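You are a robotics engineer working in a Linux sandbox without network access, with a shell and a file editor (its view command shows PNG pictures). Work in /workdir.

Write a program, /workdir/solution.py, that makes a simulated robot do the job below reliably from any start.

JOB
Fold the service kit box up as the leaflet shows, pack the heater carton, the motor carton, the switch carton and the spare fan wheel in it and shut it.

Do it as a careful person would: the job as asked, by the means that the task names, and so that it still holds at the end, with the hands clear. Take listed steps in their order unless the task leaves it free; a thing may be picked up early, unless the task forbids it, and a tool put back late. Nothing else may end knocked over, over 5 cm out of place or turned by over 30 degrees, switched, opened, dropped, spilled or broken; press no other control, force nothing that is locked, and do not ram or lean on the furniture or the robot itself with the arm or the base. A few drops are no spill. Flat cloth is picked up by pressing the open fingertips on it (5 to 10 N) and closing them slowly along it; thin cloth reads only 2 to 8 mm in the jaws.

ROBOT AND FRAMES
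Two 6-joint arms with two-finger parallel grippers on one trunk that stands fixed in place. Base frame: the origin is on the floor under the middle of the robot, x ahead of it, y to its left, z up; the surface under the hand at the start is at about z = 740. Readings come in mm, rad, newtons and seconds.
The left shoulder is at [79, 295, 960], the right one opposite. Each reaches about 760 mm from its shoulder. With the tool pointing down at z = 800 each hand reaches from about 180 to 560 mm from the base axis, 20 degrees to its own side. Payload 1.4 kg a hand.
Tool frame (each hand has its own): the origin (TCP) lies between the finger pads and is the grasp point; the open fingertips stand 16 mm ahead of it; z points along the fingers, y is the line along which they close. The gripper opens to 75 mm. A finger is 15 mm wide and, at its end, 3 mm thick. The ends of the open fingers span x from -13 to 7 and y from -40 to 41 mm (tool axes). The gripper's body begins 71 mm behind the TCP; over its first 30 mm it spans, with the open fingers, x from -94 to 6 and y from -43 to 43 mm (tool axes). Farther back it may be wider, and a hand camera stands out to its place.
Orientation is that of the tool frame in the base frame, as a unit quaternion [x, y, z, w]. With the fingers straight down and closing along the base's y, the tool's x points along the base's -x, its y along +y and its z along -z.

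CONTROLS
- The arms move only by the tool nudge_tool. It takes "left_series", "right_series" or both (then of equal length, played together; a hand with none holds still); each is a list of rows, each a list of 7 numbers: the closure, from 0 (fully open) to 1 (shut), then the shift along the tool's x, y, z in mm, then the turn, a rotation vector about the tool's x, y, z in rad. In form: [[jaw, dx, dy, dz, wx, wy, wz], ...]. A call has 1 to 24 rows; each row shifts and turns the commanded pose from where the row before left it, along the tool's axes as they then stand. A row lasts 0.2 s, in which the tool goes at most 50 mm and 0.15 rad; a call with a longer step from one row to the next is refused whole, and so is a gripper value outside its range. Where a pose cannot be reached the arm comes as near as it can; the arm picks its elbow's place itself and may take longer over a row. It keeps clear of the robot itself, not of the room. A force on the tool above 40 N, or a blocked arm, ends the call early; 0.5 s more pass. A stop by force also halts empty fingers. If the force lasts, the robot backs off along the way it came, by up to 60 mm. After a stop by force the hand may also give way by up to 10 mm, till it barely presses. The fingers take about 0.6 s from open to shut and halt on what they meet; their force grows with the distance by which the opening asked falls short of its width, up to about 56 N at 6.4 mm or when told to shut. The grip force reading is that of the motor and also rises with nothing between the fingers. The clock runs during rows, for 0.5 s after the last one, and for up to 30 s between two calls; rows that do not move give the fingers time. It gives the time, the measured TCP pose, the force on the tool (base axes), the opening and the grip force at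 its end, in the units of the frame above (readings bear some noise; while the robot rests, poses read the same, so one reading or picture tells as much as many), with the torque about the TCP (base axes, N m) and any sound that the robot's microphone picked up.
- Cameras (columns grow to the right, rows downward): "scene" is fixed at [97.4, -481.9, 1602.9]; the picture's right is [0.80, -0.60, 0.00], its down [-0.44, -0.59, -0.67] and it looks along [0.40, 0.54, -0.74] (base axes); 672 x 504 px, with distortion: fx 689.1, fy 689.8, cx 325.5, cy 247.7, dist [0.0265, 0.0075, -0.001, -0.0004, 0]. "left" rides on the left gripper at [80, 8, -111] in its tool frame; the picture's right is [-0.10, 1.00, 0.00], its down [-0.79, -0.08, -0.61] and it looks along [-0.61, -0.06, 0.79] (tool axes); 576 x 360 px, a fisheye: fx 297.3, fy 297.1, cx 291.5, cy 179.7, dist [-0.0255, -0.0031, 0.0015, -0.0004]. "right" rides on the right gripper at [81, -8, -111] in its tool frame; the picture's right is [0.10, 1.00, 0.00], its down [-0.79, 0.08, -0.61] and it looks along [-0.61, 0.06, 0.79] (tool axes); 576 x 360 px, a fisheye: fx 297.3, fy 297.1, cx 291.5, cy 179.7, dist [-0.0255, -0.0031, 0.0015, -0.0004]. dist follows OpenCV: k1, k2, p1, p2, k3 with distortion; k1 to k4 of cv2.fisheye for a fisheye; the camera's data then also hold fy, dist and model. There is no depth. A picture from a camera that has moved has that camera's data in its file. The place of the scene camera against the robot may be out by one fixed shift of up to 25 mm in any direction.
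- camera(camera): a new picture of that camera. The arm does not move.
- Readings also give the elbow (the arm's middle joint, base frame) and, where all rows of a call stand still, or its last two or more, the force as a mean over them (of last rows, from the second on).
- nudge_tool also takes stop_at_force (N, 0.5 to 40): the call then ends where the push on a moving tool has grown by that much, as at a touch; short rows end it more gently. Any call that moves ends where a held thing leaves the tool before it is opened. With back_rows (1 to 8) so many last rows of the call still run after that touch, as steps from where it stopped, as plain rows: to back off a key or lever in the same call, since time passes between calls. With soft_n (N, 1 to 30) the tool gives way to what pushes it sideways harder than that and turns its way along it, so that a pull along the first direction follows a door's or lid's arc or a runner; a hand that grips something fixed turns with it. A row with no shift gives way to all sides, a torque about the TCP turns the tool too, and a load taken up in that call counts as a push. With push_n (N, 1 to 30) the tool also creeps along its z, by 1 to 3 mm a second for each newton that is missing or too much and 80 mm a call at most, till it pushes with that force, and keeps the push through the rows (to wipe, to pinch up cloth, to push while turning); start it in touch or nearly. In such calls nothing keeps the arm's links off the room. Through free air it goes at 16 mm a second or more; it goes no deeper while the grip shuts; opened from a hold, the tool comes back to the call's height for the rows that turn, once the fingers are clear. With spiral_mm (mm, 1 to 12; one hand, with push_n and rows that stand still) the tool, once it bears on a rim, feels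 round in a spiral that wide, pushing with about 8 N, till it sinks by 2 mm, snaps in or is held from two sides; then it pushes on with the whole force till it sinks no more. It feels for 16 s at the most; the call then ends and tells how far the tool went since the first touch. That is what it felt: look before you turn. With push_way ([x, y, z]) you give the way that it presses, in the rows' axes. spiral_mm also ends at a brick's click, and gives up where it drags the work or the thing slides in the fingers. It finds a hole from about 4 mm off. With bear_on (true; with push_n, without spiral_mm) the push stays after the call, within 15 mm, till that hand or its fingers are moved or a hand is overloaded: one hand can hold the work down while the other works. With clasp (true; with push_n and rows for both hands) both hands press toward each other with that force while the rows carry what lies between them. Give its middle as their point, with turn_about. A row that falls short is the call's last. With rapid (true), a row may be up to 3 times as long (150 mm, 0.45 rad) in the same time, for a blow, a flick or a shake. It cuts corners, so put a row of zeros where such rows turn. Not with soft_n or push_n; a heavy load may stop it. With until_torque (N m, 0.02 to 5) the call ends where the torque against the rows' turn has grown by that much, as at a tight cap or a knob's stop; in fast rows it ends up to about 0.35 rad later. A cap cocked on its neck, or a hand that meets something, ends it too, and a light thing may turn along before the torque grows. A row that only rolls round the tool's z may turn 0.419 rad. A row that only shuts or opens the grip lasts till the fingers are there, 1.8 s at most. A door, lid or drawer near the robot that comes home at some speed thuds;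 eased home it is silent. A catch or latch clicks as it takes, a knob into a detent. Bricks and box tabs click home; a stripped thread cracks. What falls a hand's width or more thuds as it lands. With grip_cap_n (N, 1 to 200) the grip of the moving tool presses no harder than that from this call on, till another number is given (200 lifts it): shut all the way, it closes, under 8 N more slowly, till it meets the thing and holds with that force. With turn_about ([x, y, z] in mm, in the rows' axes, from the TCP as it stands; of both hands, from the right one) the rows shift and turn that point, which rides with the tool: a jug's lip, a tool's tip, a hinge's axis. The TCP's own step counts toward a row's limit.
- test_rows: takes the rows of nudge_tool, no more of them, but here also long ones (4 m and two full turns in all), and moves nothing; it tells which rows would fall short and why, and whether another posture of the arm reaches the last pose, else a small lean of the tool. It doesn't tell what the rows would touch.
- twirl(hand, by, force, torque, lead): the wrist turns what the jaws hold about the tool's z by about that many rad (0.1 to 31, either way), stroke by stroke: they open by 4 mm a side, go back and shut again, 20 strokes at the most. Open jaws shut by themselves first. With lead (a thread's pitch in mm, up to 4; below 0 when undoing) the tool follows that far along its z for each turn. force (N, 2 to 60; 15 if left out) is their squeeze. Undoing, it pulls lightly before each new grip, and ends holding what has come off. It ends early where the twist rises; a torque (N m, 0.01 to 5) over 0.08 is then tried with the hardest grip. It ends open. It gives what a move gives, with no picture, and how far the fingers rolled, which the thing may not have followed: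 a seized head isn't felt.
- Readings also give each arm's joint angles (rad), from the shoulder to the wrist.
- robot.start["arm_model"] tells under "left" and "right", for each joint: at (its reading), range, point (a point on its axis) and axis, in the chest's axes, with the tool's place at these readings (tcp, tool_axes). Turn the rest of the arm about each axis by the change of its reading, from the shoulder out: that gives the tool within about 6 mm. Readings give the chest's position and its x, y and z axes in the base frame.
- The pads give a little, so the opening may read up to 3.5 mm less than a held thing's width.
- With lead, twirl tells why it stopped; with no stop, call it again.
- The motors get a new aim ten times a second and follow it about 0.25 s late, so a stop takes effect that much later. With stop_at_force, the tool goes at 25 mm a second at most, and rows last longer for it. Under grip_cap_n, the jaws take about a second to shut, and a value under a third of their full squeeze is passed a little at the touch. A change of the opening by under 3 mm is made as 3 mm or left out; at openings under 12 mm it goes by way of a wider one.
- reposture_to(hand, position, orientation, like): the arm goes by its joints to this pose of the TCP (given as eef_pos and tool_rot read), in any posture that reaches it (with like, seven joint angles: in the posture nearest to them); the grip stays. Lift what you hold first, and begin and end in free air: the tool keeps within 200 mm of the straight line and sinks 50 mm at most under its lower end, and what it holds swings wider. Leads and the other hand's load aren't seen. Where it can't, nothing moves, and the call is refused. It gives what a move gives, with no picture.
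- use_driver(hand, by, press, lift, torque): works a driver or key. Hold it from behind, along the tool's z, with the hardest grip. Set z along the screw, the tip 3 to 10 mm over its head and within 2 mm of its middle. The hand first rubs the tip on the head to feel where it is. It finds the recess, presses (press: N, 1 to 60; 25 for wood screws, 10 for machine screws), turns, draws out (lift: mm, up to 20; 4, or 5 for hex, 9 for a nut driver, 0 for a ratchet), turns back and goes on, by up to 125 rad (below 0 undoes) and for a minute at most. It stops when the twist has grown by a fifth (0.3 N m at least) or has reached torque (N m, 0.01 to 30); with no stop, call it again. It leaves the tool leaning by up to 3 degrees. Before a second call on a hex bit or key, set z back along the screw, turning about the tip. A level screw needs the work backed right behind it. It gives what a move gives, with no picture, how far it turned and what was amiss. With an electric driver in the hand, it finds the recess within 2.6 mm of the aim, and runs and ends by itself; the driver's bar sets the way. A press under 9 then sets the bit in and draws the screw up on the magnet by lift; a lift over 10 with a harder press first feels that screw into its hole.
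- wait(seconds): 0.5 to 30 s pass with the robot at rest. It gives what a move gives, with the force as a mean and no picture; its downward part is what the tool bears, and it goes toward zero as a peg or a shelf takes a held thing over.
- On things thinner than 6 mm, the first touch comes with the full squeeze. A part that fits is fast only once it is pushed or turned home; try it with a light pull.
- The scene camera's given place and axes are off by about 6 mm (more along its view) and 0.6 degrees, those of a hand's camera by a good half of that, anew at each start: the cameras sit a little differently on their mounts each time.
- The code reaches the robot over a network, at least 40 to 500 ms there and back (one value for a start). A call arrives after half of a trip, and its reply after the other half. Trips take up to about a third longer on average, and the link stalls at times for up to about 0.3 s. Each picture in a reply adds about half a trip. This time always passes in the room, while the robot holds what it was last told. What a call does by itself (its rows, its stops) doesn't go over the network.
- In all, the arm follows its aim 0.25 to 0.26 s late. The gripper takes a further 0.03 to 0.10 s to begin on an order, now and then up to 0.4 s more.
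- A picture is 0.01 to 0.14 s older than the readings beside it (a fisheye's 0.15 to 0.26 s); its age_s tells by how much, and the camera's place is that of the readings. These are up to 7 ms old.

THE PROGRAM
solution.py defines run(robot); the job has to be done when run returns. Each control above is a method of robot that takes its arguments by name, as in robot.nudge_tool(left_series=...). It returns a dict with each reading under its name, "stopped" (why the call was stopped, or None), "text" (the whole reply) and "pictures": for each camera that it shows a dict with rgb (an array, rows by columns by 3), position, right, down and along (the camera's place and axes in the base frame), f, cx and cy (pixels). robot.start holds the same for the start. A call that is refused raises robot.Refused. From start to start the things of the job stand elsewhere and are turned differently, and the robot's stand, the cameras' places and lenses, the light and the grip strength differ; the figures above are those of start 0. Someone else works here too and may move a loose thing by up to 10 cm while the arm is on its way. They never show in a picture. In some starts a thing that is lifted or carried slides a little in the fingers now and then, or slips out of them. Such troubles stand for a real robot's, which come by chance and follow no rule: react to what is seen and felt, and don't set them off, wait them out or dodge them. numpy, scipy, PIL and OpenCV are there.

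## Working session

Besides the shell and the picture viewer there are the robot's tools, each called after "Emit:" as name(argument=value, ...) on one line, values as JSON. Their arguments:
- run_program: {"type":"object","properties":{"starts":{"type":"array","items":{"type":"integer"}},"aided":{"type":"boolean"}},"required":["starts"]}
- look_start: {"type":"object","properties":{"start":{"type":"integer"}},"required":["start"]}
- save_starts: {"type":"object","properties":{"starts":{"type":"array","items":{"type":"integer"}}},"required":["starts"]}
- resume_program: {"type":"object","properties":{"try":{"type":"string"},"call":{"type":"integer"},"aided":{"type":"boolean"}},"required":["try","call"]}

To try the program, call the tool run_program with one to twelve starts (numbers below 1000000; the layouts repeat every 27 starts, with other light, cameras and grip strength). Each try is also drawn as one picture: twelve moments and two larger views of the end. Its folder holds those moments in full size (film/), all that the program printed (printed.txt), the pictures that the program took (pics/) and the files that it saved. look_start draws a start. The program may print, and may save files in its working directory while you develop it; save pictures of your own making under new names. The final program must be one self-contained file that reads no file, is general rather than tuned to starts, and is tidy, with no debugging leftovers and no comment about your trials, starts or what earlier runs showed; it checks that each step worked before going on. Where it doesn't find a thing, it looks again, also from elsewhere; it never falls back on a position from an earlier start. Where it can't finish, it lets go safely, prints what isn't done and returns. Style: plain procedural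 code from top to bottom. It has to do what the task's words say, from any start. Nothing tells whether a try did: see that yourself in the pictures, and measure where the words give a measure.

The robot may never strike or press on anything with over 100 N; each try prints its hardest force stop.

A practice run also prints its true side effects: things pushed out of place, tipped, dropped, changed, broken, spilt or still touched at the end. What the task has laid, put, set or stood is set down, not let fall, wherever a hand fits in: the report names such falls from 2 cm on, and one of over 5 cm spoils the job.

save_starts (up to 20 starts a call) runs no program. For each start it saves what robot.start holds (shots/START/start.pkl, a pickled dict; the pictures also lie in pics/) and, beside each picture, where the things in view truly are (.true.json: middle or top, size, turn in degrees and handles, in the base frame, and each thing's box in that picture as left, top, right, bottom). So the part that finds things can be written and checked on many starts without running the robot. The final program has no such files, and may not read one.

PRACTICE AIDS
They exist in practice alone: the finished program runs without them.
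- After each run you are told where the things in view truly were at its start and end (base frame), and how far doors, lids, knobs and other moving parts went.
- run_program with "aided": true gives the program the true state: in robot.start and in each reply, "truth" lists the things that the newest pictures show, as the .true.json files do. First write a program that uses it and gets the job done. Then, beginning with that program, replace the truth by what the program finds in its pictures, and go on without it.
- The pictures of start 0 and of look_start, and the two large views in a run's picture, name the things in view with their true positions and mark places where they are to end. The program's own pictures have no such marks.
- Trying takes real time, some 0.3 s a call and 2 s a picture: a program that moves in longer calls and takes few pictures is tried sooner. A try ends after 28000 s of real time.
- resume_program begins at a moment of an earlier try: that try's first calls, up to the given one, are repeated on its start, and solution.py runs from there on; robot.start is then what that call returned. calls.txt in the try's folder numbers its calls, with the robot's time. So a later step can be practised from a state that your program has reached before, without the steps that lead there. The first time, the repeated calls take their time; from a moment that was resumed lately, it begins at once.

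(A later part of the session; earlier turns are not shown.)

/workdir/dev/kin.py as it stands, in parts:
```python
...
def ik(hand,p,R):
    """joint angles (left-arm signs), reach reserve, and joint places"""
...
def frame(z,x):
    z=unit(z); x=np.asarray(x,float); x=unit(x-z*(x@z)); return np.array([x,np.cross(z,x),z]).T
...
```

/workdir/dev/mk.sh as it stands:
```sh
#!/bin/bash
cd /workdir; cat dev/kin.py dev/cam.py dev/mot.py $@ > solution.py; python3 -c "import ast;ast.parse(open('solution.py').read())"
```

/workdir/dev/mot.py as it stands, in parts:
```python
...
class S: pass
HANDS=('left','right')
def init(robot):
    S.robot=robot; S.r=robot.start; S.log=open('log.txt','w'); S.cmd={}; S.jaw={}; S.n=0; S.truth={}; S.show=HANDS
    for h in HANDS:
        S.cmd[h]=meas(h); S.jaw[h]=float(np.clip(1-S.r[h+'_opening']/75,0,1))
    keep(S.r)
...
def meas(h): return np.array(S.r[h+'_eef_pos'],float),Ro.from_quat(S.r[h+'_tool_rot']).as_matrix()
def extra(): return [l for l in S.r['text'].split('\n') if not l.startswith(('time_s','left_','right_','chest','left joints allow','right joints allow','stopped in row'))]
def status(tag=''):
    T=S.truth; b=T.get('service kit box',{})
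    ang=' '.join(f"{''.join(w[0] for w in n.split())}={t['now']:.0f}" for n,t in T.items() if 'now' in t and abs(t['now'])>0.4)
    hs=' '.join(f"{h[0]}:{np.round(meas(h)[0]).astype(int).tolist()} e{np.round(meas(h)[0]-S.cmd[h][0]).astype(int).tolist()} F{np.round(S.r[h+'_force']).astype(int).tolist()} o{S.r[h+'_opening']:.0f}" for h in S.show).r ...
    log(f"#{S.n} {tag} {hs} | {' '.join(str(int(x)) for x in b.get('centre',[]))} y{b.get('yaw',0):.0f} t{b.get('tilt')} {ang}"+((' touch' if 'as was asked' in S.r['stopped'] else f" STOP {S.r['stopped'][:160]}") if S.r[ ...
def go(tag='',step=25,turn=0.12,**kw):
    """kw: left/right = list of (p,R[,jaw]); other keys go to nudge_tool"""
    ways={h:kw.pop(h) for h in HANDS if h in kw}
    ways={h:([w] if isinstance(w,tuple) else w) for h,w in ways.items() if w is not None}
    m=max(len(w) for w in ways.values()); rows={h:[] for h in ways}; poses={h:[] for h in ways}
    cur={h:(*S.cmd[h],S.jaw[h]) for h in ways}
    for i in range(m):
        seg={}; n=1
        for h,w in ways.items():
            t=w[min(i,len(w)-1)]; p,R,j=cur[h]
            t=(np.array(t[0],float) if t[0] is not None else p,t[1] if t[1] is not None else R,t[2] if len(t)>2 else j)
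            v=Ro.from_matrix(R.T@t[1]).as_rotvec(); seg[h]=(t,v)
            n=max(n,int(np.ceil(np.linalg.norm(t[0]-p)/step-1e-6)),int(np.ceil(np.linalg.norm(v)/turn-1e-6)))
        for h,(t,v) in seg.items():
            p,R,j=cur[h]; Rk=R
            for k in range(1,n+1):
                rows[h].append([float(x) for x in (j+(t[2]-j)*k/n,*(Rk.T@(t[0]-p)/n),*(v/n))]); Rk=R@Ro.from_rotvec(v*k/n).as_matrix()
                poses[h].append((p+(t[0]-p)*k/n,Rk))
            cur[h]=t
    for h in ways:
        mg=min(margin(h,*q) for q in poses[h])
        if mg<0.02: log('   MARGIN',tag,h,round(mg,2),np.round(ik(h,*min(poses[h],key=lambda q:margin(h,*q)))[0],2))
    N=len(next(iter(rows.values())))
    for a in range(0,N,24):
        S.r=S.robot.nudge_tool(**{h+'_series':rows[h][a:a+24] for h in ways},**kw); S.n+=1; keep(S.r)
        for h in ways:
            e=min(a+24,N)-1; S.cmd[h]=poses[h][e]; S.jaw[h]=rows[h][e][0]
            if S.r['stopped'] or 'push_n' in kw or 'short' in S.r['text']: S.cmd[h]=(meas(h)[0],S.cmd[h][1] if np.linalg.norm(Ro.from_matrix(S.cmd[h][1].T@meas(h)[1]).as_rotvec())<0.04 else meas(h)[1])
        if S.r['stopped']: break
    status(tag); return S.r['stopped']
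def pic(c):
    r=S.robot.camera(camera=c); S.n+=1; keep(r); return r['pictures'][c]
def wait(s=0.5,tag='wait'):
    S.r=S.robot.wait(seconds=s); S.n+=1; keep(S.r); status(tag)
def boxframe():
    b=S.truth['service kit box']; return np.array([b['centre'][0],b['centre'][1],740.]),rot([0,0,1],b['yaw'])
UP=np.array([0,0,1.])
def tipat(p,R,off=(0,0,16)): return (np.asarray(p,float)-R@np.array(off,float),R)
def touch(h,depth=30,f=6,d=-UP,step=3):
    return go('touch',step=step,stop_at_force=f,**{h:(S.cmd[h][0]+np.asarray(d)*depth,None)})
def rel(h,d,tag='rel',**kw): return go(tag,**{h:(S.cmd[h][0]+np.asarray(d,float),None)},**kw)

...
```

```bash
cd /workdir; cat $(ls -d runs/* | tail -1)/log.txt | cut -c1-200; python3 dev/sheet.py 8 3 0.8 0:6
```

```text
#1 away l:[261,77,1000] e[0,0,0] F[0,1,0] o75 | 423 6 741 y172 t0 
=== variant 3 16
#2 over l:[320,41,818] e[0,0,2] F[1,-2,0] o75 | 423 6 741 y172 t0 
#3 over l:[320,40,773] e[0,0,2] F[0,2,2] o75 | 423 6 741 y172 t0 
#4 touch l:[320,41,761] e[0,0,0] F[1,-1,1] o75 | 423 6 741 y172 t0  touch
#5 rel l:[320,40,760] e[0,0,15] F[-3,2,9] o75 | 423 6 741 y172 t0 
#7 close l:[318,41,759] e[-2,0,14] F[-1,1,10] o68 | 423 6 741 y172 t0 
#8 close l:[318,41,759] e[-2,0,14] F[-2,2,9] o62 | 423 6 741 y172 t0 
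#9 close l:[317,41,759] e[-3,0,14] F[-2,0,10] o58 | 423 6 741 y172 t0 
#11 tilt l:[319,40,760] e[-3,0,13] F[-4,2,6] o55 | 422 6 741 y173 t0 
#12 tilt l:[322,40,763] e[-2,0,13] F[-3,1,6] o52 | 422 6 741 y173 t0 
#13 tilt l:[324,40,767] e[-2,0,13] F[-3,2,5] o49 | 422 6 741 y173 t0 
#14 tilt l:[328,40,770] e[-2,0,13] F[-6,5,5] o46 | 421 6 741 y173 t0 
#15 tilt l:[332,39,772] e[-2,0,13] F[-4,4,4] o42 | 421 6 741 y173 t0 
#17 open l:[323,40,781] e[-11,2,22] F[0,-1,6] o74 | 422 6 741 y173 t0 
   MARGIN rel left -0.14 [ 0.73  1.14  0.8   1.67 -0.3  -1.05]
#18 rel l:[324,42,782] e[0,0,0] F[2,-3,0] o75 | 422 6 742 y173 t0 
      >> left hand out of reach, approached as far as the arm can: row 2 (row 2: joint 4 at its end (1 is at the shoulder); short by 21.0 mm and 0.0 rad)
#19 wait l:[324,42,782] e[0,0,0] F[2,-2,0] o75 | 422 6 742 y173 t0 
=== variant 8 24
#20 over l:[324,38,815] e[7,-1,-1] F[3,-4,-1] o75 | 422 6 742 y173 t0 
#21 over l:[327,35,774] e[10,-4,3] F[-1,2,1] o75 | 422 6 742 y173 t0 
#22 touch l:[326,35,768] e[0,0,0] F[2,-2,1] o75 | 422 6 742 y173 t0  touch
#23 rel l:[326,35,766] e[0,0,22] F[-3,2,15] o75 | 422 6 742 y173 t0 
#25 close l:[325,36,765] e[-1,1,21] F[-2,2,15] o68 | 424 6 742 y172 t0 
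#26 close l:[324,36,765] e[-2,1,21] F[-3,1,13] o62 | 426 5 742 y172 t0 
#27 close l:[323,36,764] e[-2,1,21] F[-3,0,13] o58 | 427 5 742 y172 t0 
#29 tilt l:[326,36,760] e[-3,1,11] F[-6,4,5] o55 | 427 5 741 y172 t0 
#30 tilt l:[329,35,764] e[-1,0,11] F[-2,1,5] o52 | 427 5 741 y172 t0 
#31 tilt l:[332,35,767] e[-1,1,11] F[-6,4,6] o49 | 427 5 741 y172 t0 
#32 tilt l:[335,35,770] e[-1,1,12] F[-3,2,4] o45 | 426 5 741 y172 t0 
   MARGIN tilt left -0.01 [ 0.73  1.3   0.77  1.55 -0.31 -1.04]
#33 tilt l:[339,34,772] e[-1,1,11] F[-3,3,4] o42 | 426 5 741 y172 t0 
   MARGIN open left -0.01 [ 0.73  1.3   0.77  1.55 -0.31 -1.04]
#35 open l:[329,36,781] e[-11,2,20] F[-1,-2,6] o74 | 427 5 741 y172 t0 
   MARGIN rel left -0.2 [ 0.73  1.2   0.67  1.74 -0.31 -1.04]
#36 rel l:[329,36,781] e[0,0,0] F[-1,-1,6] o74 | 427 5 741 y172 t0 
      >> left hand out of reach, approached as far as the arm can: row 1 (row 1: joint 4 at its end (1 is at the shoulder); short by 24.0 mm and 0.0 rad)
#37 wait l:[329,36,781] e[0,0,0] F[0,-1,6] o75 | 427 5 741 y172 t0 
6 (576, 1383, 3)
```

View /workdir/v/s.png

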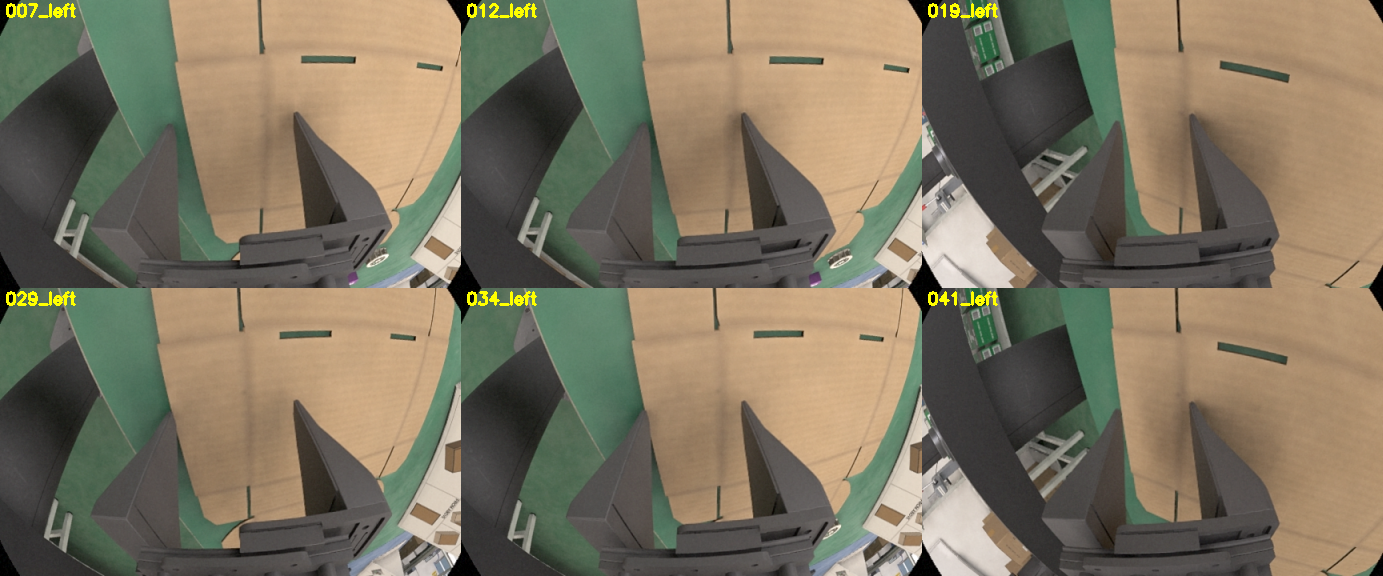

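```bash
cd /workdir; cat > dev/e1.py <<'E'
def run(robot):
    init(robot)
    o,B=boxframe(); W=lambda x,y,z=0:o+B@np.array([x,y,z],float)
    inward=B@np.array([-1.,0,0]); along=np.cross(UP,inward)
    RR=frame([0.3,0.3,-1],[-1,-0.8,0])
    go('over',right=(*tipat(W(-20,55,100),RR),1.0),left=(np.array([300,250,900.]),None))
    go('over',right=(*tipat(W(-20,55,25),RR),1.0))
    touch('right'); rel('right',[0,0,-15])
    for i in range(3): rel('right',-inward*22,step=5)
    rel('right',[0,0,-10])
    S.show=('left',)
    o,B=boxframe(); inward=B@np.array([-1.,0,0]); along=np.cross(UP,inward)
    e=np.radians(55); RL=frame(inward*np.cos(e)-UP*np.sin(e),along)
    go('over',left=(*tipat(W(152,-45,60),RL),1.0))
    go('over',left=(*tipat(W(152,-45,-16),RL),1.0)); pic('left')
    for i in range(2): rel('left',inward*10)
    pic('left')
    for i in range(5): rel('left',UP*7+inward*4)
    pic('left')
    rel('left',-inward*30); wait(1); rel('left',inward*30)
    for i in range(4): rel('left',UP*2+inward*10)
    pic('left')
    rel('left',-inward*40); wait(1); rel('left',inward*40)
    for i in range(3): rel('left',UP*0+inward*10)
    pic('left'); pic('right')
    rel('left',-inward*60); wait(1); wait(10)
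E
dev/mk.sh dev/e1.py
```

```text
(no output)
```

Emit:
run_program(starts=[5], aided=true)

```text
start 5: the program ran to its end; ended at 50 s after 39 calls; force stops 0; side effects: svc box is still touched; picture: runs/009_start5/film.png
truly, at the start (base frame, mm): service kit box middle [423.0, 6.0, 741.0], turned 172.0 degrees; heater carton middle [442.0, 275.0, 753.0], turned 2.0 degrees; service kit box inside top [422.0, 4.0, 743.0], turned 172.0 degrees; motor carton middle [692.0, 149.0, 753.0], turned -20.0 degrees; switch carton middle [465.0, -357.0, 751.0], turned -180.0 degrees; spare fan wheel middle [513.0, -282.0, 748.0], turned -163.0 degrees; service kit box right side middle [312.0, 20.0, 741.0], turned to 0.0 degrees (shut 90.0, open 0.0); service kit box right front ear middle [325.0, 114.0, 741.0], turned to -0.0 degrees (shut 90.0, open 0.0); service kit box right lid wing middle [299.0, -165.0, 741.0], turned to 0.0 degrees (shut 90.0, open 0.0); service kit box right back ear middle [300.0, -72.0, 741.0], turned to 0.0 degrees (shut 90.0, open 0.0); service kit box lid middle [399.0, -175.0, 741.0], turned to -0.0 degrees (shut 90.0, open 0.0); service kit box back wall middle [410.0, -87.0, 741.0], turned to -0.0 degrees (shut 90.0, open 0.0); service kit box front wall middle [435.0, 99.0, 741.0], turned to -0.0 degrees (shut 90.0, open 0.0); service kit box wall top middle [439.0, 126.0, 741.0], turned to -0.0 degrees (shut 90.0, open 0.0); service kit box lid flap middle [388.0, -258.0, 741.0], turned to 0.0 degrees (shut 90.0, open 0.0); service kit box inner wall middle [442.0, 153.0, 741.0], turned to -0.0 degrees (shut 90.0, open 0.0)
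truly, at the end (base frame, mm): service kit box middle [392.0, 23.0, 741.0], turned 172.0 degrees; heater carton middle [442.0, 275.0, 753.0], turned 2.0 degrees; service kit box inside top [392.0, 21.0, 743.0], turned 172.0 degrees; motor carton middle [692.0, 149.0, 753.0], turned -20.0 degrees; switch carton middle [465.0, -357.0, 751.0], turned -180.0 degrees; spare fan wheel middle [513.0, -282.0, 748.0], turned -163.0 degrees; service kit box back wall middle [380.0, -70.0, 741.0], turned to 0.0 degrees (shut 90.0, open 0.0); service kit box left back ear middle [490.0, -84.0, 742.0], turned to 0.0 degrees (shut 90.0, open 0.0); service kit box right back ear middle [270.0, -55.0, 742.0], turned to 0.0 degrees (shut 90.0, open 0.0); service kit box left side middle [502.0, 8.0, 742.0], turned to 0.0 degrees (shut 90.0, open 0.0); service kit box lid middle [368.0, -158.0, 741.0], turned to -0.0 degrees (shut 90.0, open 0.0); service kit box right front ear middle [295.0, 132.0, 742.0], turned to 0.0 degrees (shut 90.0, open 0.0); service kit box right side middle [282.0, 38.0, 742.0], turned to 0.0 degrees (shut 90.0, open 0.0); service kit box front wall middle [405.0, 116.0, 742.0], turned to -0.0 degrees (shut 90.0, open 0.0); service kit box left lid wing middle [467.0, -174.0, 742.0], turned to 0.0 degrees (shut 90.0, open 0.0); service kit box right lid wing middle [268.0, -147.0, 742.0], turned to 0.0 degrees (shut 90.0, open 0.0)
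truly, parts that move: service kit box right side turns from 90 (shut) to 0 (open) degrees: 0 at the start, 0 to 0 on the way, 0 at the end; service kit box right front ear turns from 90 (shut) to 0 (open) degrees: -0 at the start, -0 to -0 on the way, 0 at the end; service kit box right lid wing turns from 90 (shut) to 0 (open) degrees: 0 at the start, 0 to 0 on the way, 0 at the end; service kit box right back ear turns from 90 (shut) to 0 (open) degrees: 0 at the start, 0 to 0 on the way, 0 at the end; service kit box lid turns from 90 (shut) to 0 (open) degrees: -0 at the start, -0 to -0 on the way, -0 at the end; service kit box back wall turns from 90 (shut) to 0 (open) degrees: -0 at the start, -0 to -0 on the way, 0 at the end; service kit box front wall turns from 90 (shut) to 0 (open) degrees: -0 at the start, -0 to -0 on the way, -0 at the end; service kit box wall top turns from 90 (shut) to 0 (open) degrees: -0 at the start, -0 to -0 on the way, -0 at the end
```

```bash
cd /workdir; cat $(ls -d runs/* | tail -1)/log.txt | cut -c1-200; python3 dev/sheet.py 9 3 0.7 0:6
```

```text
#1 over l:[301,250,902] e[1,0,2] F[-4,0,1] o75 r:[431,-57,857] e[0,-1,3] F[-5,-2,1] o0 | 423 6 741 y172 t0 
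#2 over l:[301,250,902] e[1,0,2] F[0,-1,1] o75 r:[433,-57,783] e[2,-1,3] F[-4,-1,2] o0 | 423 6 741 y172 t0 
#3 touch l:[301,250,902] e[1,0,2] F[0,-1,0] o75 r:[432,-56,758] e[0,0,0] F[1,0,0] o0 | 423 6 741 y172 t0  touch
#4 rel l:[301,250,902] e[1,0,2] F[0,-1,0] o75 r:[435,-56,757] e[2,0,14] F[-7,-4,7] o0 | 425 7 741 y173 t0 
#5 rel l:[301,250,902] e[1,0,2] F[0,0,0] o75 r:[432,-53,757] e[21,0,14] F[3,-2,4] o0 | 424 7 741 y173 t0 
#6 rel l:[301,250,902] e[1,0,2] F[0,1,0] o75 r:[413,-44,757] e[25,6,14] F[3,1,2] o0 | 410 16 741 y172 t0 
#7 rel l:[301,250,902] e[1,0,2] F[0,0,0] o75 r:[391,-37,757] e[24,10,14] F[3,0,2] o0 | 392 22 741 y172 t0 
#8 rel l:[301,250,902] e[1,0,2] F[0,0,1] o75 r:[391,-37,756] e[24,9,23] F[-1,-3,10] o0 | 392 22 741 y172 t0 
#9 over l:[244,98,819] e[0,0,0] F[0,0,1] o0 | 392 22 741 y172 t0 
      >> left hand out of reach, approached as far as the arm can: row 15 (row 15: the arm would meet the robot's body; short by 11.0 mm and 0.105 rad)
#10 over l:[244,98,819] e[0,0,0] F[0,1,1] o0 | 392 22 741 y172 t0 
      >> left hand out of reach, approached as far as the arm can: row 1 (row 1: the arm would meet the robot's body; short by 21.0 mm and 0.035 rad)
#12 rel l:[253,99,818] e[-1,3,0] F[-2,0,2] o0 | 392 22 741 y172 t0 
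#13 rel l:[263,97,818] e[-1,2,-1] F[-1,2,0] o0 | 392 22 741 y172 t0 
#15 rel l:[267,97,823] e[-1,3,-3] F[0,0,-1] o0 | 392 22 741 y172 t0 
#16 rel l:[271,96,830] e[-1,2,-3] F[-1,3,0] o0 | 392 22 741 y172 t0 
#17 rel l:[274,95,838] e[-2,1,-2] F[-2,4,0] o0 | 392 22 741 y172 t0 
#18 rel l:[278,94,844] e[-1,2,-3] F[0,-1,-2] o0 | 392 22 741 y172 t0 
#19 rel l:[283,94,852] e[-1,1,-2] F[-1,0,-2] o0 | 392 22 741 y172 t0 
#21 rel l:[255,96,852] e[1,0,-2] F[1,-2,1] o0 | 392 22 741 y172 t0 
#22 wait l:[254,96,852] e[0,0,-2] F[0,-1,-1] o0 | 392 22 741 y172 t0 
#23 rel l:[283,94,854] e[-1,2,0] F[-1,2,0] o0 | 392 22 741 y172 t0 
#24 rel l:[293,93,856] e[-1,2,0] F[-1,1,0] o0 | 392 22 741 y172 t0 
#25 rel l:[302,90,858] e[-2,1,0] F[0,2,-2] o0 | 392 22 741 y172 t0 
#26 rel l:[313,89,861] e[0,1,1] F[-1,1,0] o0 | 392 22 741 y172 t0 
#27 rel l:[323,87,862] e[-1,1,1] F[-2,2,0] o0 | 392 22 741 y172 t0 
#29 rel l:[285,91,861] e[1,-1,-1] F[1,-2,-1] o0 | 392 22 741 y172 t0 
#30 wait l:[285,91,860] e[1,-1,-1] F[0,-1,-1] o0 | 392 22 741 y172 t0 
#31 rel l:[322,88,863] e[-1,1,1] F[0,-2,1] o0 | 392 22 741 y172 t0 
#32 rel l:[331,87,862] e[-2,2,0] F[-4,3,0] o0 | 392 22 741 y172 t0 
#33 rel l:[342,85,862] e[-2,1,1] F[-1,1,-3] o0 | 392 22 741 y172 t0 
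#34 rel l:[352,84,863] e[-2,2,1] F[0,-1,0] o0 | 392 22 741 y172 t0 
#37 rel l:[294,90,861] e[0,-1,-1] F[2,-3,-1] o0 | 392 22 741 y172 t0 
#38 wait l:[294,90,861] e[0,-1,-1] F[1,-1,0] o0 | 392 23 741 y172 t0 
#39 wait l:[294,90,861] e[0,-1,-1] F[0,-1,-1] o0 | 392 23 741 y172 t0 
6 (504, 1209, 3)
```

View /workdir/v/s.png

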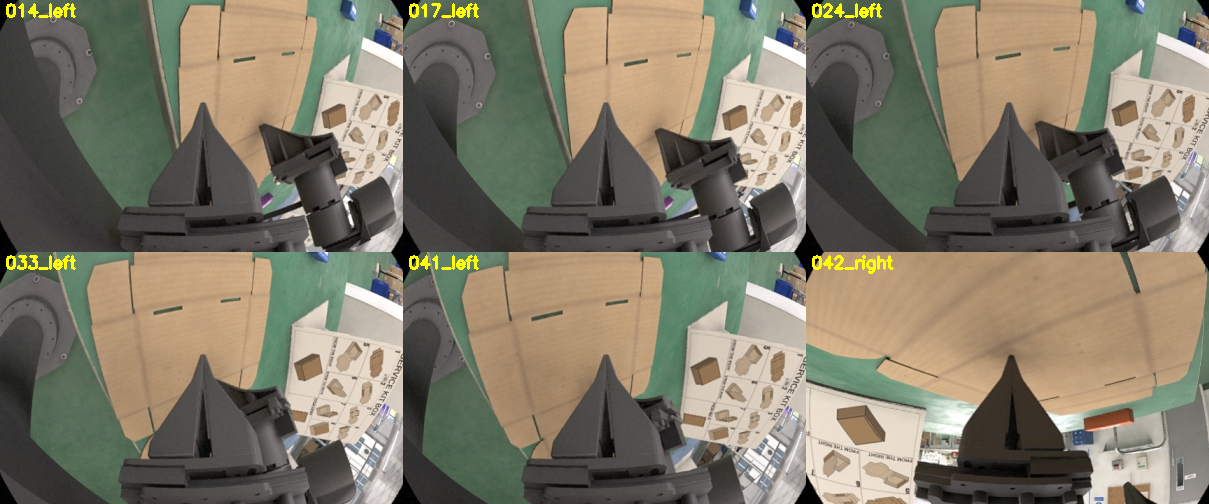

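```bash
cd /workdir; python3 - <<'E'
s=open('dev/mot.py').read()
s=s.replace("S.log=open('log.txt','w');","S.log=open('log.txt','w'); S.dat=open('dat.jsonl','w');")
s=s.replace("    T=S.truth; b=","    S.dat.write(json.dumps({'n':S.n,'tag':tag,'r':{k:v for k,v in S.r.items() if k not in('pictures','text','arm_model')},'cmd':{h:[S.cmd[h][0].tolist(),S.cmd[h][1].tolist()] for h in HANDS}})+'\\n'); S.dat.flush()\n    T=S.truth; b=")
s=s.replace("    status(tag); return S.r['stopped']","    status(tag)\n    if 'out of reach' in S.r['text'] and not S.lax: raise RuntimeError('short')\n    return S.r['stopped']").replace("S.show=HANDS","S.show=HANDS; S.lax=False")
open('dev/mot.py','w').write(s)
E
cat > dev/e1.py <<'E'
def run(robot):
    init(robot); S.show=('left',)
    o,B=boxframe(); W=lambda x,y,z=0:o+B@np.array([x,y,z],float)
    inward=B@np.array([-1.,0,0]); along=np.cross(UP,inward)
    R=frame([0.05,0,-1],[-1,0.3,0])
    go('over',left=(*tipat(W(0,40,25),R),1.0))
    touch('left'); rel('left',[0,0,-12]); o0=o
    for i in range(6):
        o,B=boxframe(); d=(o-o0)@inward+72
        if d<4: break
        rel('left',-inward*min(d,35),step=6)
    go('relax',left=(meas('left')[0]+UP*5,None)); rel('left',UP*60)
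    o,B=boxframe(); inward=B@np.array([-1.,0,0]); along=np.cross(UP,inward)
    RR=frame([0.3,0.4,-1],[-1,-1,0]); S.show=HANDS
    e=np.radians(65); RL=frame(inward*np.cos(e)-UP*np.sin(e),-along)
    go('over',left=(*tipat(W(150,15,60),RL),1.0))
    go('over',right=(*tipat(W(-10,50,100),RR),1.0))
    go('over',right=(*tipat(W(-10,50,25),RR),1.0))
    go('over',left=(*tipat(W(150,15,-16),RL),1.0)); pic('left')
    touch('right'); rel('right',[0,0,-20]);  S.show=('left',)
    for i in range(2): rel('left',inward*10)
    pic('left')
    for i in range(5): rel('left',UP*7+inward*4)
    pic('left')
    rel('left',-inward*30); wait(1); rel('left',inward*30)
    for i in range(4): rel('left',UP*2+inward*10)
    pic('left')
    rel('left',-inward*40); wait(1); rel('left',inward*40)
    for i in range(3): rel('left',UP*0+inward*10)
    pic('left'); pic('right')
    rel('left',-inward*60); wait(1); wait(10)
E
dev/mk.sh dev/e1.py; python3 - <<'E'
import sys; sys.path.insert(0,'dev')
from kin import *
inw=np.array([.95,-.31,0]); al=np.cross([0,0,1],inw); e=np.radians(65)
for s in (1,-1):
    R=frame(inw*np.cos(e)-np.array([0,0,np.sin(e)]),s*al); print(np.round(ik('left',np.array([252,200,740.]),R)[0],2))
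E
```

```text
[ 0.82  0.33  2.93 -0.51  0.21 -1.1 ]
[ 0.25  0.33  3.02 -0.65 -0.03  1.51]
```

Emit:
run_program(starts=[0], aided=true)

```text
start 0: the program ran to its end; ended at 64 s after 46 calls; force stops 1, the hardest at 85 N; side effects: svc box is still touched; picture: runs/010_start0/film.png
truly, at the start (base frame, mm): service kit box middle [467.0, 147.0, 741.0], turned 162.0 degrees; heater carton middle [605.0, 404.0, 753.0], turned 41.0 degrees; service kit box inside top [466.0, 146.0, 743.0], turned 162.0 degrees; motor carton middle [699.0, 87.0, 753.0], turned 119.0 degrees; switch carton middle [654.0, -62.0, 751.0], turned -114.0 degrees; spare fan wheel middle [519.0, -305.0, 748.0], turned -149.0 degrees; yellow banded nozzle middle [370.0, -550.0, 763.0], turned -90.0 degrees; blue banded nozzle middle [445.0, -590.0, 767.0], turned -90.0 degrees; red banded nozzle middle [370.0, -630.0, 767.0], turned -90.0 degrees; service kit box right side middle [361.0, 182.0, 741.0], turned to 0.0 degrees (shut 90.0, open 0.0); service kit box right front ear middle [391.0, 272.0, 741.0], turned to -0.0 degrees (shut 90.0, open 0.0); service kit box right back ear middle [332.0, 94.0, 741.0], turned to 0.0 degrees (shut 90.0, open 0.0); green banded nozzle middle [445.0, -680.0, 770.0], turned -90.0 degrees; service kit box front wall middle [496.0, 237.0, 741.0], turned to -0.0 degrees (shut 90.0, open 0.0); white banded nozzle middle [370.0, -710.0, 770.0], turned -90.0 degrees; service kit box wall top middle [505.0, 263.0, 741.0], turned to -0.0 degrees (shut 90.0, open 0.0)
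truly, at the end (base frame, mm): service kit box middle [467.0, 148.0, 741.0], turned 162.0 degrees; heater carton middle [605.0, 404.0, 753.0], turned 41.0 degrees; service kit box inside top [467.0, 146.0, 743.0], turned 162.0 degrees; motor carton middle [699.0, 87.0, 753.0], turned 119.0 degrees; switch carton middle [654.0, -62.0, 751.0], turned -114.0 degrees; spare fan wheel middle [519.0, -305.0, 748.0], turned -149.0 degrees; service kit box back wall middle [438.0, 59.0, 741.0], turned to -0.0 degrees (shut 90.0, open 0.0); service kit box right side middle [362.0, 182.0, 741.0], turned to -0.0 degrees (shut 90.0, open 0.0); service kit box right back ear middle [333.0, 94.0, 742.0], turned to 0.0 degrees (shut 90.0, open 0.0); service kit box left back ear middle [543.0, 25.0, 742.0], turned to 0.0 degrees (shut 90.0, open 0.0); service kit box left side middle [573.0, 113.0, 741.0], turned to -0.0 degrees (shut 90.0, open 0.0); service kit box lid middle [410.0, -25.0, 741.0], turned to 0.0 degrees (shut 90.0, open 0.0); service kit box right front ear middle [391.0, 273.0, 741.0], turned to -0.0 degrees (shut 90.0, open 0.0); service kit box left lid wing middle [505.0, -60.0, 741.0], turned to 0.0 degrees (shut 90.0, open 0.0); service kit box front wall middle [496.0, 237.0, 741.0], turned to -0.0 degrees (shut 90.0, open 0.0); service kit box right lid wing middle [314.0, 3.0, 741.0], turned to 0.0 degrees (shut 90.0, open 0.0)
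truly, parts that move: service kit box right side turns from 90 (shut) to 0 (open) degrees: 0 at the start, 0 to 0 on the way, -0 at the end; service kit box right front ear turns from 90 (shut) to 0 (open) degrees: -0 at the start, -0 to -0 on the way, -0 at the end; service kit box right back ear turns from 90 (shut) to 0 (open) degrees: 0 at the start, 0 to 0 on the way, 0 at the end; service kit box front wall turns from 90 (shut) to 0 (open) degrees: -0 at the start, -0 to -0 on the way, -0 at the end; service kit box wall top turns from 90 (shut) to 0 (open) degrees: -0 at the start, -0 to -0 on the way, 0 at the end; service kit box back wall turns from 90 (shut) to 0 (open) degrees: -0 at the start, -0 to -0 on the way, -0 at the end; service kit box left side turns from 90 (shut) to 0 (open) degrees: 0 at the start, 0 to 0 on the way, -0 at the end; service kit box left back ear turns from 90 (shut) to 0 (open) degrees: 0 at the start, 0 to 0 on the way, 0 at the end
```

```bash
cd /workdir; cat $(ls -d runs/* | tail -1)/log.txt | cut -c1-200
```

```text
#1 over l:[453,110,783] e[-1,1,2] F[-6,3,0] o0 | 467 147 741 y162 t0 
#2 touch l:[453,109,777] e[0,0,0] F[1,-1,0] o0 | 467 147 741 y162 t0  touch
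#3 rel l:[455,108,770] e[1,-2,4] F[-4,2,1] o0 | 467 147 741 y162 t0 
#4 rel l:[420,121,763] e[0,0,-2] F[4,-1,-2] o0 | 467 147 741 y162 t0 
#5 rel l:[386,131,764] e[0,0,-1] F[2,-2,-1] o0 | 467 147 741 y162 t0 
#6 rel l:[354,142,765] e[0,0,0] F[2,0,1] o0 | 467 147 741 y162 t0 
#7 rel l:[321,151,766] e[1,-2,0] F[5,-2,-3] o0 | 467 147 741 y162 t0 
#8 rel l:[287,163,766] e[1,-1,1] F[2,-1,-1] o0 | 467 147 741 y162 t0 
#9 rel l:[254,172,766] e[0,-2,1] F[2,0,-2] o0 | 467 147 741 y162 t0 
#10 relax l:[253,171,771] e[-1,-1,0] F[-1,1,-1] o0 | 467 147 741 y162 t0 
#11 rel l:[253,171,831] e[0,-2,-1] F[0,1,-2] o0 | 467 147 741 y162 t0 
#12 over l:[313,178,816] e[0,-3,1] F[3,0,0] o0 r:[359,-486,950] e[0,0,0] F[-1,0,0] o75 | 467 147 741 y162 t0 
#13 over l:[314,179,816] e[0,-2,1] F[2,0,0] o0 r:[458,88,857] e[2,-2,3] F[-8,-8,-1] o0 | 467 147 741 y162 t0 
#14 over l:[313,179,816] e[0,-2,1] F[2,0,0] o0 r:[458,92,784] e[1,2,5] F[1,1,2] o0 | 467 147 741 y162 t0 
#15 over l:[319,177,757] e[0,0,0] F[1,0,0] o0 r:[459,92,785] e[2,1,6] F[0,0,1] o0 | 467 147 741 y162 t0  STOP stopped in row 4 (left hand): the force on the tool passed its limit at 85 N (the readings
      >> stops so far: 1, the hardest at 85 N
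#17 touch l:[320,177,758] e[0,0,0] F[0,-1,-1] o0 r:[459,93,784] e[0,0,0] F[0,0,-1] o0 | 467 147 741 y162 t0  touch
      >> stops so far: 1, the hardest at 85 N
#18 rel l:[320,177,758] e[0,0,0] F[1,-1,0] o0 r:[460,92,767] e[1,-1,3] F[-8,-8,1] o0 | 467 147 741 y162 t0 
      >> stops so far: 1, the hardest at 85 N
#19 rel l:[328,173,758] e[-1,0,1] F[-1,1,1] o0 | 467 147 741 y162 t0 
      >> stops so far: 1, the hardest at 85 N
#20 rel l:[339,171,759] e[1,0,2] F[-1,1,1] o0 | 467 148 741 y162 t0 
      >> stops so far: 1, the hardest at 85 N
#22 rel l:[340,170,764] e[-3,1,-1] F[-1,1,-1] o0 | 467 148 741 y162 t0 
      >> stops so far: 1, the hardest at 85 N
#23 rel l:[344,169,770] e[-2,1,-1] F[0,0,-1] o0 | 467 148 741 y162 t0 
      >> stops so far: 1, the hardest at 85 N
#24 rel l:[348,169,777] e[-2,2,-1] F[0,0,-4] o0 | 467 148 741 y162 t0 
      >> stops so far: 1, the hardest at 85 N
#25 rel l:[352,167,785] e[-2,1,0] F[0,1,-1] o0 | 467 148 741 y162 t0 
      >> stops so far: 1, the hardest at 85 N
#26 rel l:[355,165,791] e[-2,1,-1] F[0,0,-2] o0 | 467 148 741 y162 t0 
      >> stops so far: 1, the hardest at 85 N
#28 rel l:[328,174,792] e[-1,1,0] F[1,-1,-1] o0 | 467 148 741 y162 t0 
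      >> stops so far: 1, the hardest at 85 N
#29 wait l:[327,174,792] e[-2,0,0] F[2,0,-1] o0 | 467 148 741 y162 t0 
      >> stops so far: 1, the hardest at 85 N
#30 rel l:[356,166,794] e[-1,1,2] F[-4,1,1] o0 | 467 148 741 y162 t0 
      >> stops so far: 1, the hardest at 85 N
#31 rel l:[365,162,796] e[-2,1,2] F[-1,3,-2] o0 | 467 148 741 y162 t0 
      >> stops so far: 1, the hardest at 85 N
#32 rel l:[375,159,799] e[-1,1,2] F[0,2,0] o0 | 467 148 741 y162 t0 
      >> stops so far: 1, the hardest at 85 N
#33 rel l:[385,157,801] e[-1,1,2] F[-2,2,0] o0 | 467 148 741 y162 t0 
      >> stops so far: 1, the hardest at 85 N
#34 rel l:[394,153,803] e[-1,1,3] F[-2,0,0] o0 | 467 148 741 y162 t0 
      >> stops so far: 1, the hardest at 85 N
#36 rel l:[356,165,800] e[-1,0,-1] F[3,-1,-2] o0 | 467 148 741 y162 t0 
      >> stops so far: 1, the hardest at 85 N
#37 wait l:[356,165,800] e[-1,0,-1] F[1,0,-1] o0 | 467 148 741 y162 t0 
      >> stops so far: 1, the hardest at 85 N
#38 rel l:[394,153,804] e[-2,1,3] F[-3,2,0] o0 | 467 148 741 y162 t0 
      >> stops so far: 1, the hardest at 85 N
#39 rel l:[404,150,804] e[-1,1,3] F[-3,1,0] o0 | 467 148 741 y162 t0 
      >> stops so far: 1, the hardest at 85 N
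#40 rel l:[413,146,805] e[-1,0,4] F[-3,1,0] o0 | 467 148 741 y162 t0 
      >> stops so far: 1, the hardest at 85 N
#41 rel l:[423,143,805] e[-1,0,4] F[-3,1,2] o0 | 467 148 741 y162 t0 
      >> stops so far: 1, the hardest at 85 N
#44 rel l:[366,161,801] e[-1,0,1] F[2,-1,0] o0 | 467 148 741 y162 t0 
      >> stops so far: 1, the hardest at 85 N
#45 wait l:[365,161,801] e[-2,0,1] F[1,-1,0] o0 | 467 148 741 y162 t0 
      >> stops so far: 1, the hardest at 85 N
#46 wait l:[365,161,801] e[-2,0,1] F[1,0,0] o0 | 467 148 741 y162 t0 
      >> stops so far: 1, the hardest at 85 N
```

```bash
cd /workdir; python3 - <<'E'
s=open('dev/mot.py').read()
s=s.replace("'stopped in row'))]","'stopped in row','stops so far'))]")
s+='''
def lag(h,d=-UP): return (S.cmd[h][0]-meas(h)[0])@d
def press(h,want,d=-UP,tol=2.5,most=70):
    gone=0
    for i in range(8):
        need=want-lag(h,d)
        if abs(need)<tol or gone>most: return
        need=max(need,10) if lag(h,d)<5 and need>0 else need
        gone+=need; rel(h,d*need,'press',step=4)
'''
open('dev/mot.py','w').write(s)
s=open('dev/e1.py').read()
s=s.replace("touch('left'); rel('left',[0,0,-12]); o0=o","press('left',14); o0=o").replace("touch('right'); rel('right',[0,0,-20]);","press('right',22);")
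s=s.replace("    go('relax'","    assert d<10\n    go('relax'").replace("go('over',left=(*tipat(W(150,15,-16),RL),1.0));","go('over',left=(*tipat(W(150,15,-16),RL),1.0),step=6);")
open('dev/e1.py','w').write(s)
E
dev/mk.sh dev/e1.py
```

```text
(no output)
```

Emit:
run_program(starts=[0], aided=true)

```text
start 0: the program crashed; ended at 29 s after 15 calls; force stops 0; side effects: none; picture: runs/011_start0/film.png
truly, at the start (base frame, mm): service kit box middle [467.0, 147.0, 741.0], turned 162.0 degrees; heater carton middle [605.0, 404.0, 753.0], turned 41.0 degrees; service kit box inside top [466.0, 146.0, 743.0], turned 162.0 degrees; motor carton middle [699.0, 87.0, 753.0], turned 119.0 degrees; switch carton middle [654.0, -62.0, 751.0], turned -114.0 degrees; spare fan wheel middle [519.0, -305.0, 748.0], turned -149.0 degrees; yellow banded nozzle middle [370.0, -550.0, 763.0], turned -90.0 degrees; blue banded nozzle middle [445.0, -590.0, 767.0], turned -90.0 degrees; red banded nozzle middle [370.0, -630.0, 767.0], turned -90.0 degrees; service kit box right side middle [361.0, 182.0, 741.0], turned to 0.0 degrees (shut 90.0, open 0.0); service kit box right front ear middle [391.0, 272.0, 741.0], turned to -0.0 degrees (shut 90.0, open 0.0); service kit box right back ear middle [332.0, 94.0, 741.0], turned to 0.0 degrees (shut 90.0, open 0.0); green banded nozzle middle [445.0, -680.0, 770.0], turned -90.0 degrees; service kit box front wall middle [496.0, 237.0, 741.0], turned to -0.0 degrees (shut 90.0, open 0.0); white banded nozzle middle [370.0, -710.0, 770.0], turned -90.0 degrees; service kit box wall top middle [505.0, 263.0, 741.0], turned to -0.0 degrees (shut 90.0, open 0.0)
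truly, at the end (base frame, mm): service kit box middle [396.0, 168.0, 742.0], turned 163.0 degrees; heater carton middle [605.0, 404.0, 753.0], turned 41.0 degrees; service kit box inside top [395.0, 167.0, 743.0], turned 163.0 degrees; motor carton middle [699.0, 87.0, 753.0], turned 119.0 degrees; switch carton middle [654.0, -62.0, 751.0], turned -114.0 degrees; spare fan wheel middle [519.0, -305.0, 748.0], turned -149.0 degrees; service kit box back wall middle [368.0, 79.0, 742.0], turned to -0.0 degrees (shut 90.0, open 0.0); service kit box right side middle [289.0, 201.0, 742.0], turned to 0.0 degrees (shut 90.0, open 0.0); service kit box right back ear middle [262.0, 111.0, 742.0], turned to 0.0 degrees (shut 90.0, open 0.0); service kit box left back ear middle [475.0, 47.0, 742.0], turned to 0.0 degrees (shut 90.0, open 0.0); service kit box left side middle [502.0, 136.0, 742.0], turned to 0.0 degrees (shut 90.0, open 0.0); service kit box right front ear middle [317.0, 292.0, 742.0], turned to 0.0 degrees (shut 90.0, open 0.0); service kit box lid middle [343.0, -6.0, 742.0], turned to -0.0 degrees (shut 90.0, open 0.0); service kit box left lid wing middle [438.0, -38.0, 742.0], turned to 0.0 degrees (shut 90.0, open 0.0); service kit box front wall middle [423.0, 258.0, 742.0], turned to 0.0 degrees (shut 90.0, open 0.0); service kit box right lid wing middle [246.0, 20.0, 742.0], turned to 0.0 degrees (shut 90.0, open 0.0)
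truly, parts that move: service kit box right side turns from 90 (shut) to 0 (open) degrees: 0 at the start, 0 to 0 on the way, 0 at the end; service kit box right front ear turns from 90 (shut) to 0 (open) degrees: -0 at the start, -0 to -0 on the way, 0 at the end; service kit box right back ear turns from 90 (shut) to 0 (open) degrees: 0 at the start, 0 to 0 on the way, 0 at the end; service kit box front wall turns from 90 (shut) to 0 (open) degrees: -0 at the start, -0 to -0 on the way, 0 at the end; service kit box wall top turns from 90 (shut) to 0 (open) degrees: -0 at the start, -0 to -0 on the way, -0 at the end; service kit box back wall turns from 90 (shut) to 0 (open) degrees: -0 at the start, -0 to -0 on the way, -0 at the end; service kit box left side turns from 90 (shut) to 0 (open) degrees: 0 at the start, 0 to 0 on the way, 0 at the end; service kit box left back ear turns from 90 (shut) to 0 (open) degrees: 0 at the start, 0 to 0 on the way, 0 at the end
Traceback (most recent call last):
  File "solution.py", line 159, in run
    go('over',left=(*tipat(W(150,15,-16),RL),1.0),step=6); pic('left')
    ~~^^^^^^^^^^^^^^^^^^^^^^^^^^^^^^^^^^^^^^^^^^^^^^^^^^^
  File "solution.py", line 114, in go
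    if 'out of reach' in S.r['text'] and not S.lax: raise RuntimeError('short')
                                                    ^^^^^^^^^^^^^^^^^^^^^^^^^^^
RuntimeError: short
```

```bash
cd /workdir; cat $(ls -d runs/* | tail -1)/log.txt | cut -c1-200
```

```text
#1 over l:[453,109,782] e[-1,0,1] F[-7,4,0] o0 | 467 147 741 y162 t0 
#2 press l:[455,108,773] e[2,-1,4] F[0,0,0] o0 | 467 147 741 y162 t0 
#3 press l:[455,109,762] e[1,0,4] F[-4,2,2] o0 | 467 147 741 y162 t0 
#4 press l:[455,108,760] e[1,-1,12] F[-1,1,4] o0 | 467 147 741 y162 t0 
#5 rel l:[441,112,760] e[21,-8,12] F[4,-2,2] o0 | 458 151 741 y162 t0 
#6 rel l:[411,121,760] e[24,-10,12] F[6,-2,3] o0 | 431 158 741 y163 t0 
#7 rel l:[381,129,760] e[26,-12,12] F[4,-2,4] o0 | 405 165 741 y163 t0 
#8 rel l:[374,132,760] e[26,-12,12] F[5,-2,3] o0 | 398 167 741 y163 t0 
#9 relax l:[373,133,766] e[-1,1,1] F[-3,1,0] o0 | 396 168 742 y163 t0 
#10 rel l:[373,133,823] e[-1,2,-2] F[1,0,-1] o0 | 396 168 742 y163 t0 
#11 over l:[242,198,815] e[0,-1,0] F[3,0,-1] o0 r:[359,-486,950] e[0,0,0] F[0,0,-1] o75 | 396 168 742 y163 t0 
#13 over l:[242,199,815] e[0,-1,0] F[1,0,0] o0 r:[386,112,856] e[0,0,1] F[-6,-5,0] o0 | 396 168 742 y163 t0 
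#14 over l:[242,199,815] e[0,-1,0] F[1,0,0] o0 r:[387,114,784] e[1,3,4] F[3,3,1] o0 | 396 168 742 y163 t0 
   MARGIN over left -0.01 [ 0.29  0.27  3.07 -0.64 -0.    1.56]
#15 over l:[242,199,772] e[0,0,0] F[-1,0,1] o0 r:[387,114,783] e[1,2,4] F[0,0,1] o0 | 396 168 742 y163 t0 
      >> left hand out of reach, approached as far as the arm can: row 9 (row 9: the arm would meet the robot's body; short by 6.0 mm and 0.0 rad)
```

```bash
cd /workdir; cat > dev/e1.py <<'E'
def run(robot):
    init(robot); S.show=HANDS
    o,B=boxframe(); W=lambda x,y,z=0:o+B@np.array([x,y,z],float)
    inward=B@np.array([-1.,0,0]); along=np.cross(UP,inward)
    e=np.radians(68); RL=frame(inward*np.cos(e)-UP*np.sin(e),-along)
    sgn=-np.sign(RL[2,1]); off=(3,sgn*37.5,16)
    go('over',left=(*tipat(W(146,-5,40),RL,off),0.0))
    go('over',left=(*tipat(W(146,-5,-14),RL,off),0.0),step=6); pic('left')
    press('right',22);  S.show=('left',)
    for i in range(2): rel('left',inward*10)
    pic('left')
    for i in range(5): rel('left',UP*7+inward*4)
    pic('left')
    rel('left',-inward*30); wait(1); rel('left',inward*30)
    for i in range(4): rel('left',UP*2+inward*10)
    pic('left')
    rel('left',-inward*40); wait(1); rel('left',inward*40)
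    for i in range(3): rel('left',UP*0+inward*10)
    pic('left'); pic('right')
    rel('left',-inward*60); wait(1); wait(10)
E
dev/mk.sh dev/e1.py
```

```text
(no output)
```

Emit:
resume_program(try="011_start0", call=14, aided=true)

```text
start 0: the program ran to its end; ended at 66 s after 33 calls; force stops 0; side effects: svc box is still touched; picture: runs/012_start0/film.png
truly, at the start (base frame, mm): service kit box middle [467.0, 147.0, 741.0], turned 162.0 degrees; heater carton middle [605.0, 404.0, 753.0], turned 41.0 degrees; service kit box inside top [466.0, 146.0, 743.0], turned 162.0 degrees; motor carton middle [699.0, 87.0, 753.0], turned 119.0 degrees; switch carton middle [654.0, -62.0, 751.0], turned -114.0 degrees; spare fan wheel middle [519.0, -305.0, 748.0], turned -149.0 degrees; yellow banded nozzle middle [370.0, -550.0, 763.0], turned -90.0 degrees; blue banded nozzle middle [445.0, -590.0, 767.0], turned -90.0 degrees; red banded nozzle middle [370.0, -630.0, 767.0], turned -90.0 degrees; service kit box right side middle [361.0, 182.0, 741.0], turned to 0.0 degrees (shut 90.0, open 0.0); service kit box right front ear middle [391.0, 272.0, 741.0], turned to -0.0 degrees (shut 90.0, open 0.0); service kit box right back ear middle [332.0, 94.0, 741.0], turned to 0.0 degrees (shut 90.0, open 0.0); green banded nozzle middle [445.0, -680.0, 770.0], turned -90.0 degrees; service kit box front wall middle [496.0, 237.0, 741.0], turned to -0.0 degrees (shut 90.0, open 0.0); white banded nozzle middle [370.0, -710.0, 770.0], turned -90.0 degrees; service kit box wall top middle [505.0, 263.0, 741.0], turned to -0.0 degrees (shut 90.0, open 0.0)
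truly, at the end (base frame, mm): service kit box middle [406.0, 175.0, 741.0], turned 161.0 degrees; heater carton middle [605.0, 404.0, 753.0], turned 41.0 degrees; service kit box inside top [405.0, 173.0, 743.0], turned 161.0 degrees; motor carton middle [699.0, 87.0, 753.0], turned 119.0 degrees; switch carton middle [654.0, -62.0, 751.0], turned -114.0 degrees; spare fan wheel middle [519.0, -305.0, 748.0], turned -149.0 degrees; service kit box back wall middle [376.0, 86.0, 741.0], turned to 0.0 degrees (shut 90.0, open 0.0); service kit box right side middle [300.0, 210.0, 742.0], turned to 0.5 degrees (shut 90.0, open 0.0); service kit box left back ear middle [481.0, 51.0, 742.0], turned to 1.2 degrees (shut 90.0, open 0.0); service kit box right back ear middle [271.0, 122.0, 742.0], turned to 0.0 degrees (shut 90.0, open 0.0); service kit box left side middle [511.0, 139.0, 742.0], turned to 0.0 degrees (shut 90.0, open 0.0); service kit box right front ear middle [331.0, 300.0, 742.0], turned to -0.0 degrees (shut 90.0, open 0.0); service kit box lid middle [347.0, 2.0, 742.0], turned to 0.0 degrees (shut 90.0, open 0.0); service kit box front wall middle [436.0, 263.0, 742.0], turned to 0.1 degrees (shut 90.0, open 0.0); service kit box left lid wing middle [441.0, -33.0, 742.0], turned to 0.1 degrees (shut 90.0, open 0.0); service kit box wall top middle [445.0, 290.0, 742.0], turned to -0.0 degrees (shut 90.0, open 0.0)
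truly, parts that move: service kit box right side turns from 90 (shut) to 0 (open) degrees: 0 at the start, 0 to 6.8 on the way, 0.5 at the end; service kit box right front ear turns from 90 (shut) to 0 (open) degrees: -0 at the start, -0 to -0 on the way, -0 at the end; service kit box right back ear turns from 90 (shut) to 0 (open) degrees: 0 at the start, 0 to 0 on the way, 0 at the end; service kit box front wall turns from 90 (shut) to 0 (open) degrees: -0 at the start, -0 to 0.1 on the way, 0.1 at the end; service kit box wall top turns from 90 (shut) to 0 (open) degrees: -0 at the start, -0 to -0 on the way, -0 at the end; service kit box back wall turns from 90 (shut) to 0 (open) degrees: -0 at the start, -0 to 2.2 on the way, 0 at the end; service kit box left side turns from 90 (shut) to 0 (open) degrees: 0 at the start, 0 to 0 on the way, 0 at the end; service kit box left back ear turns from 90 (shut) to 0 (open) degrees: 0 at the start, 0 to 2 on the way, 1.2 at the end
```

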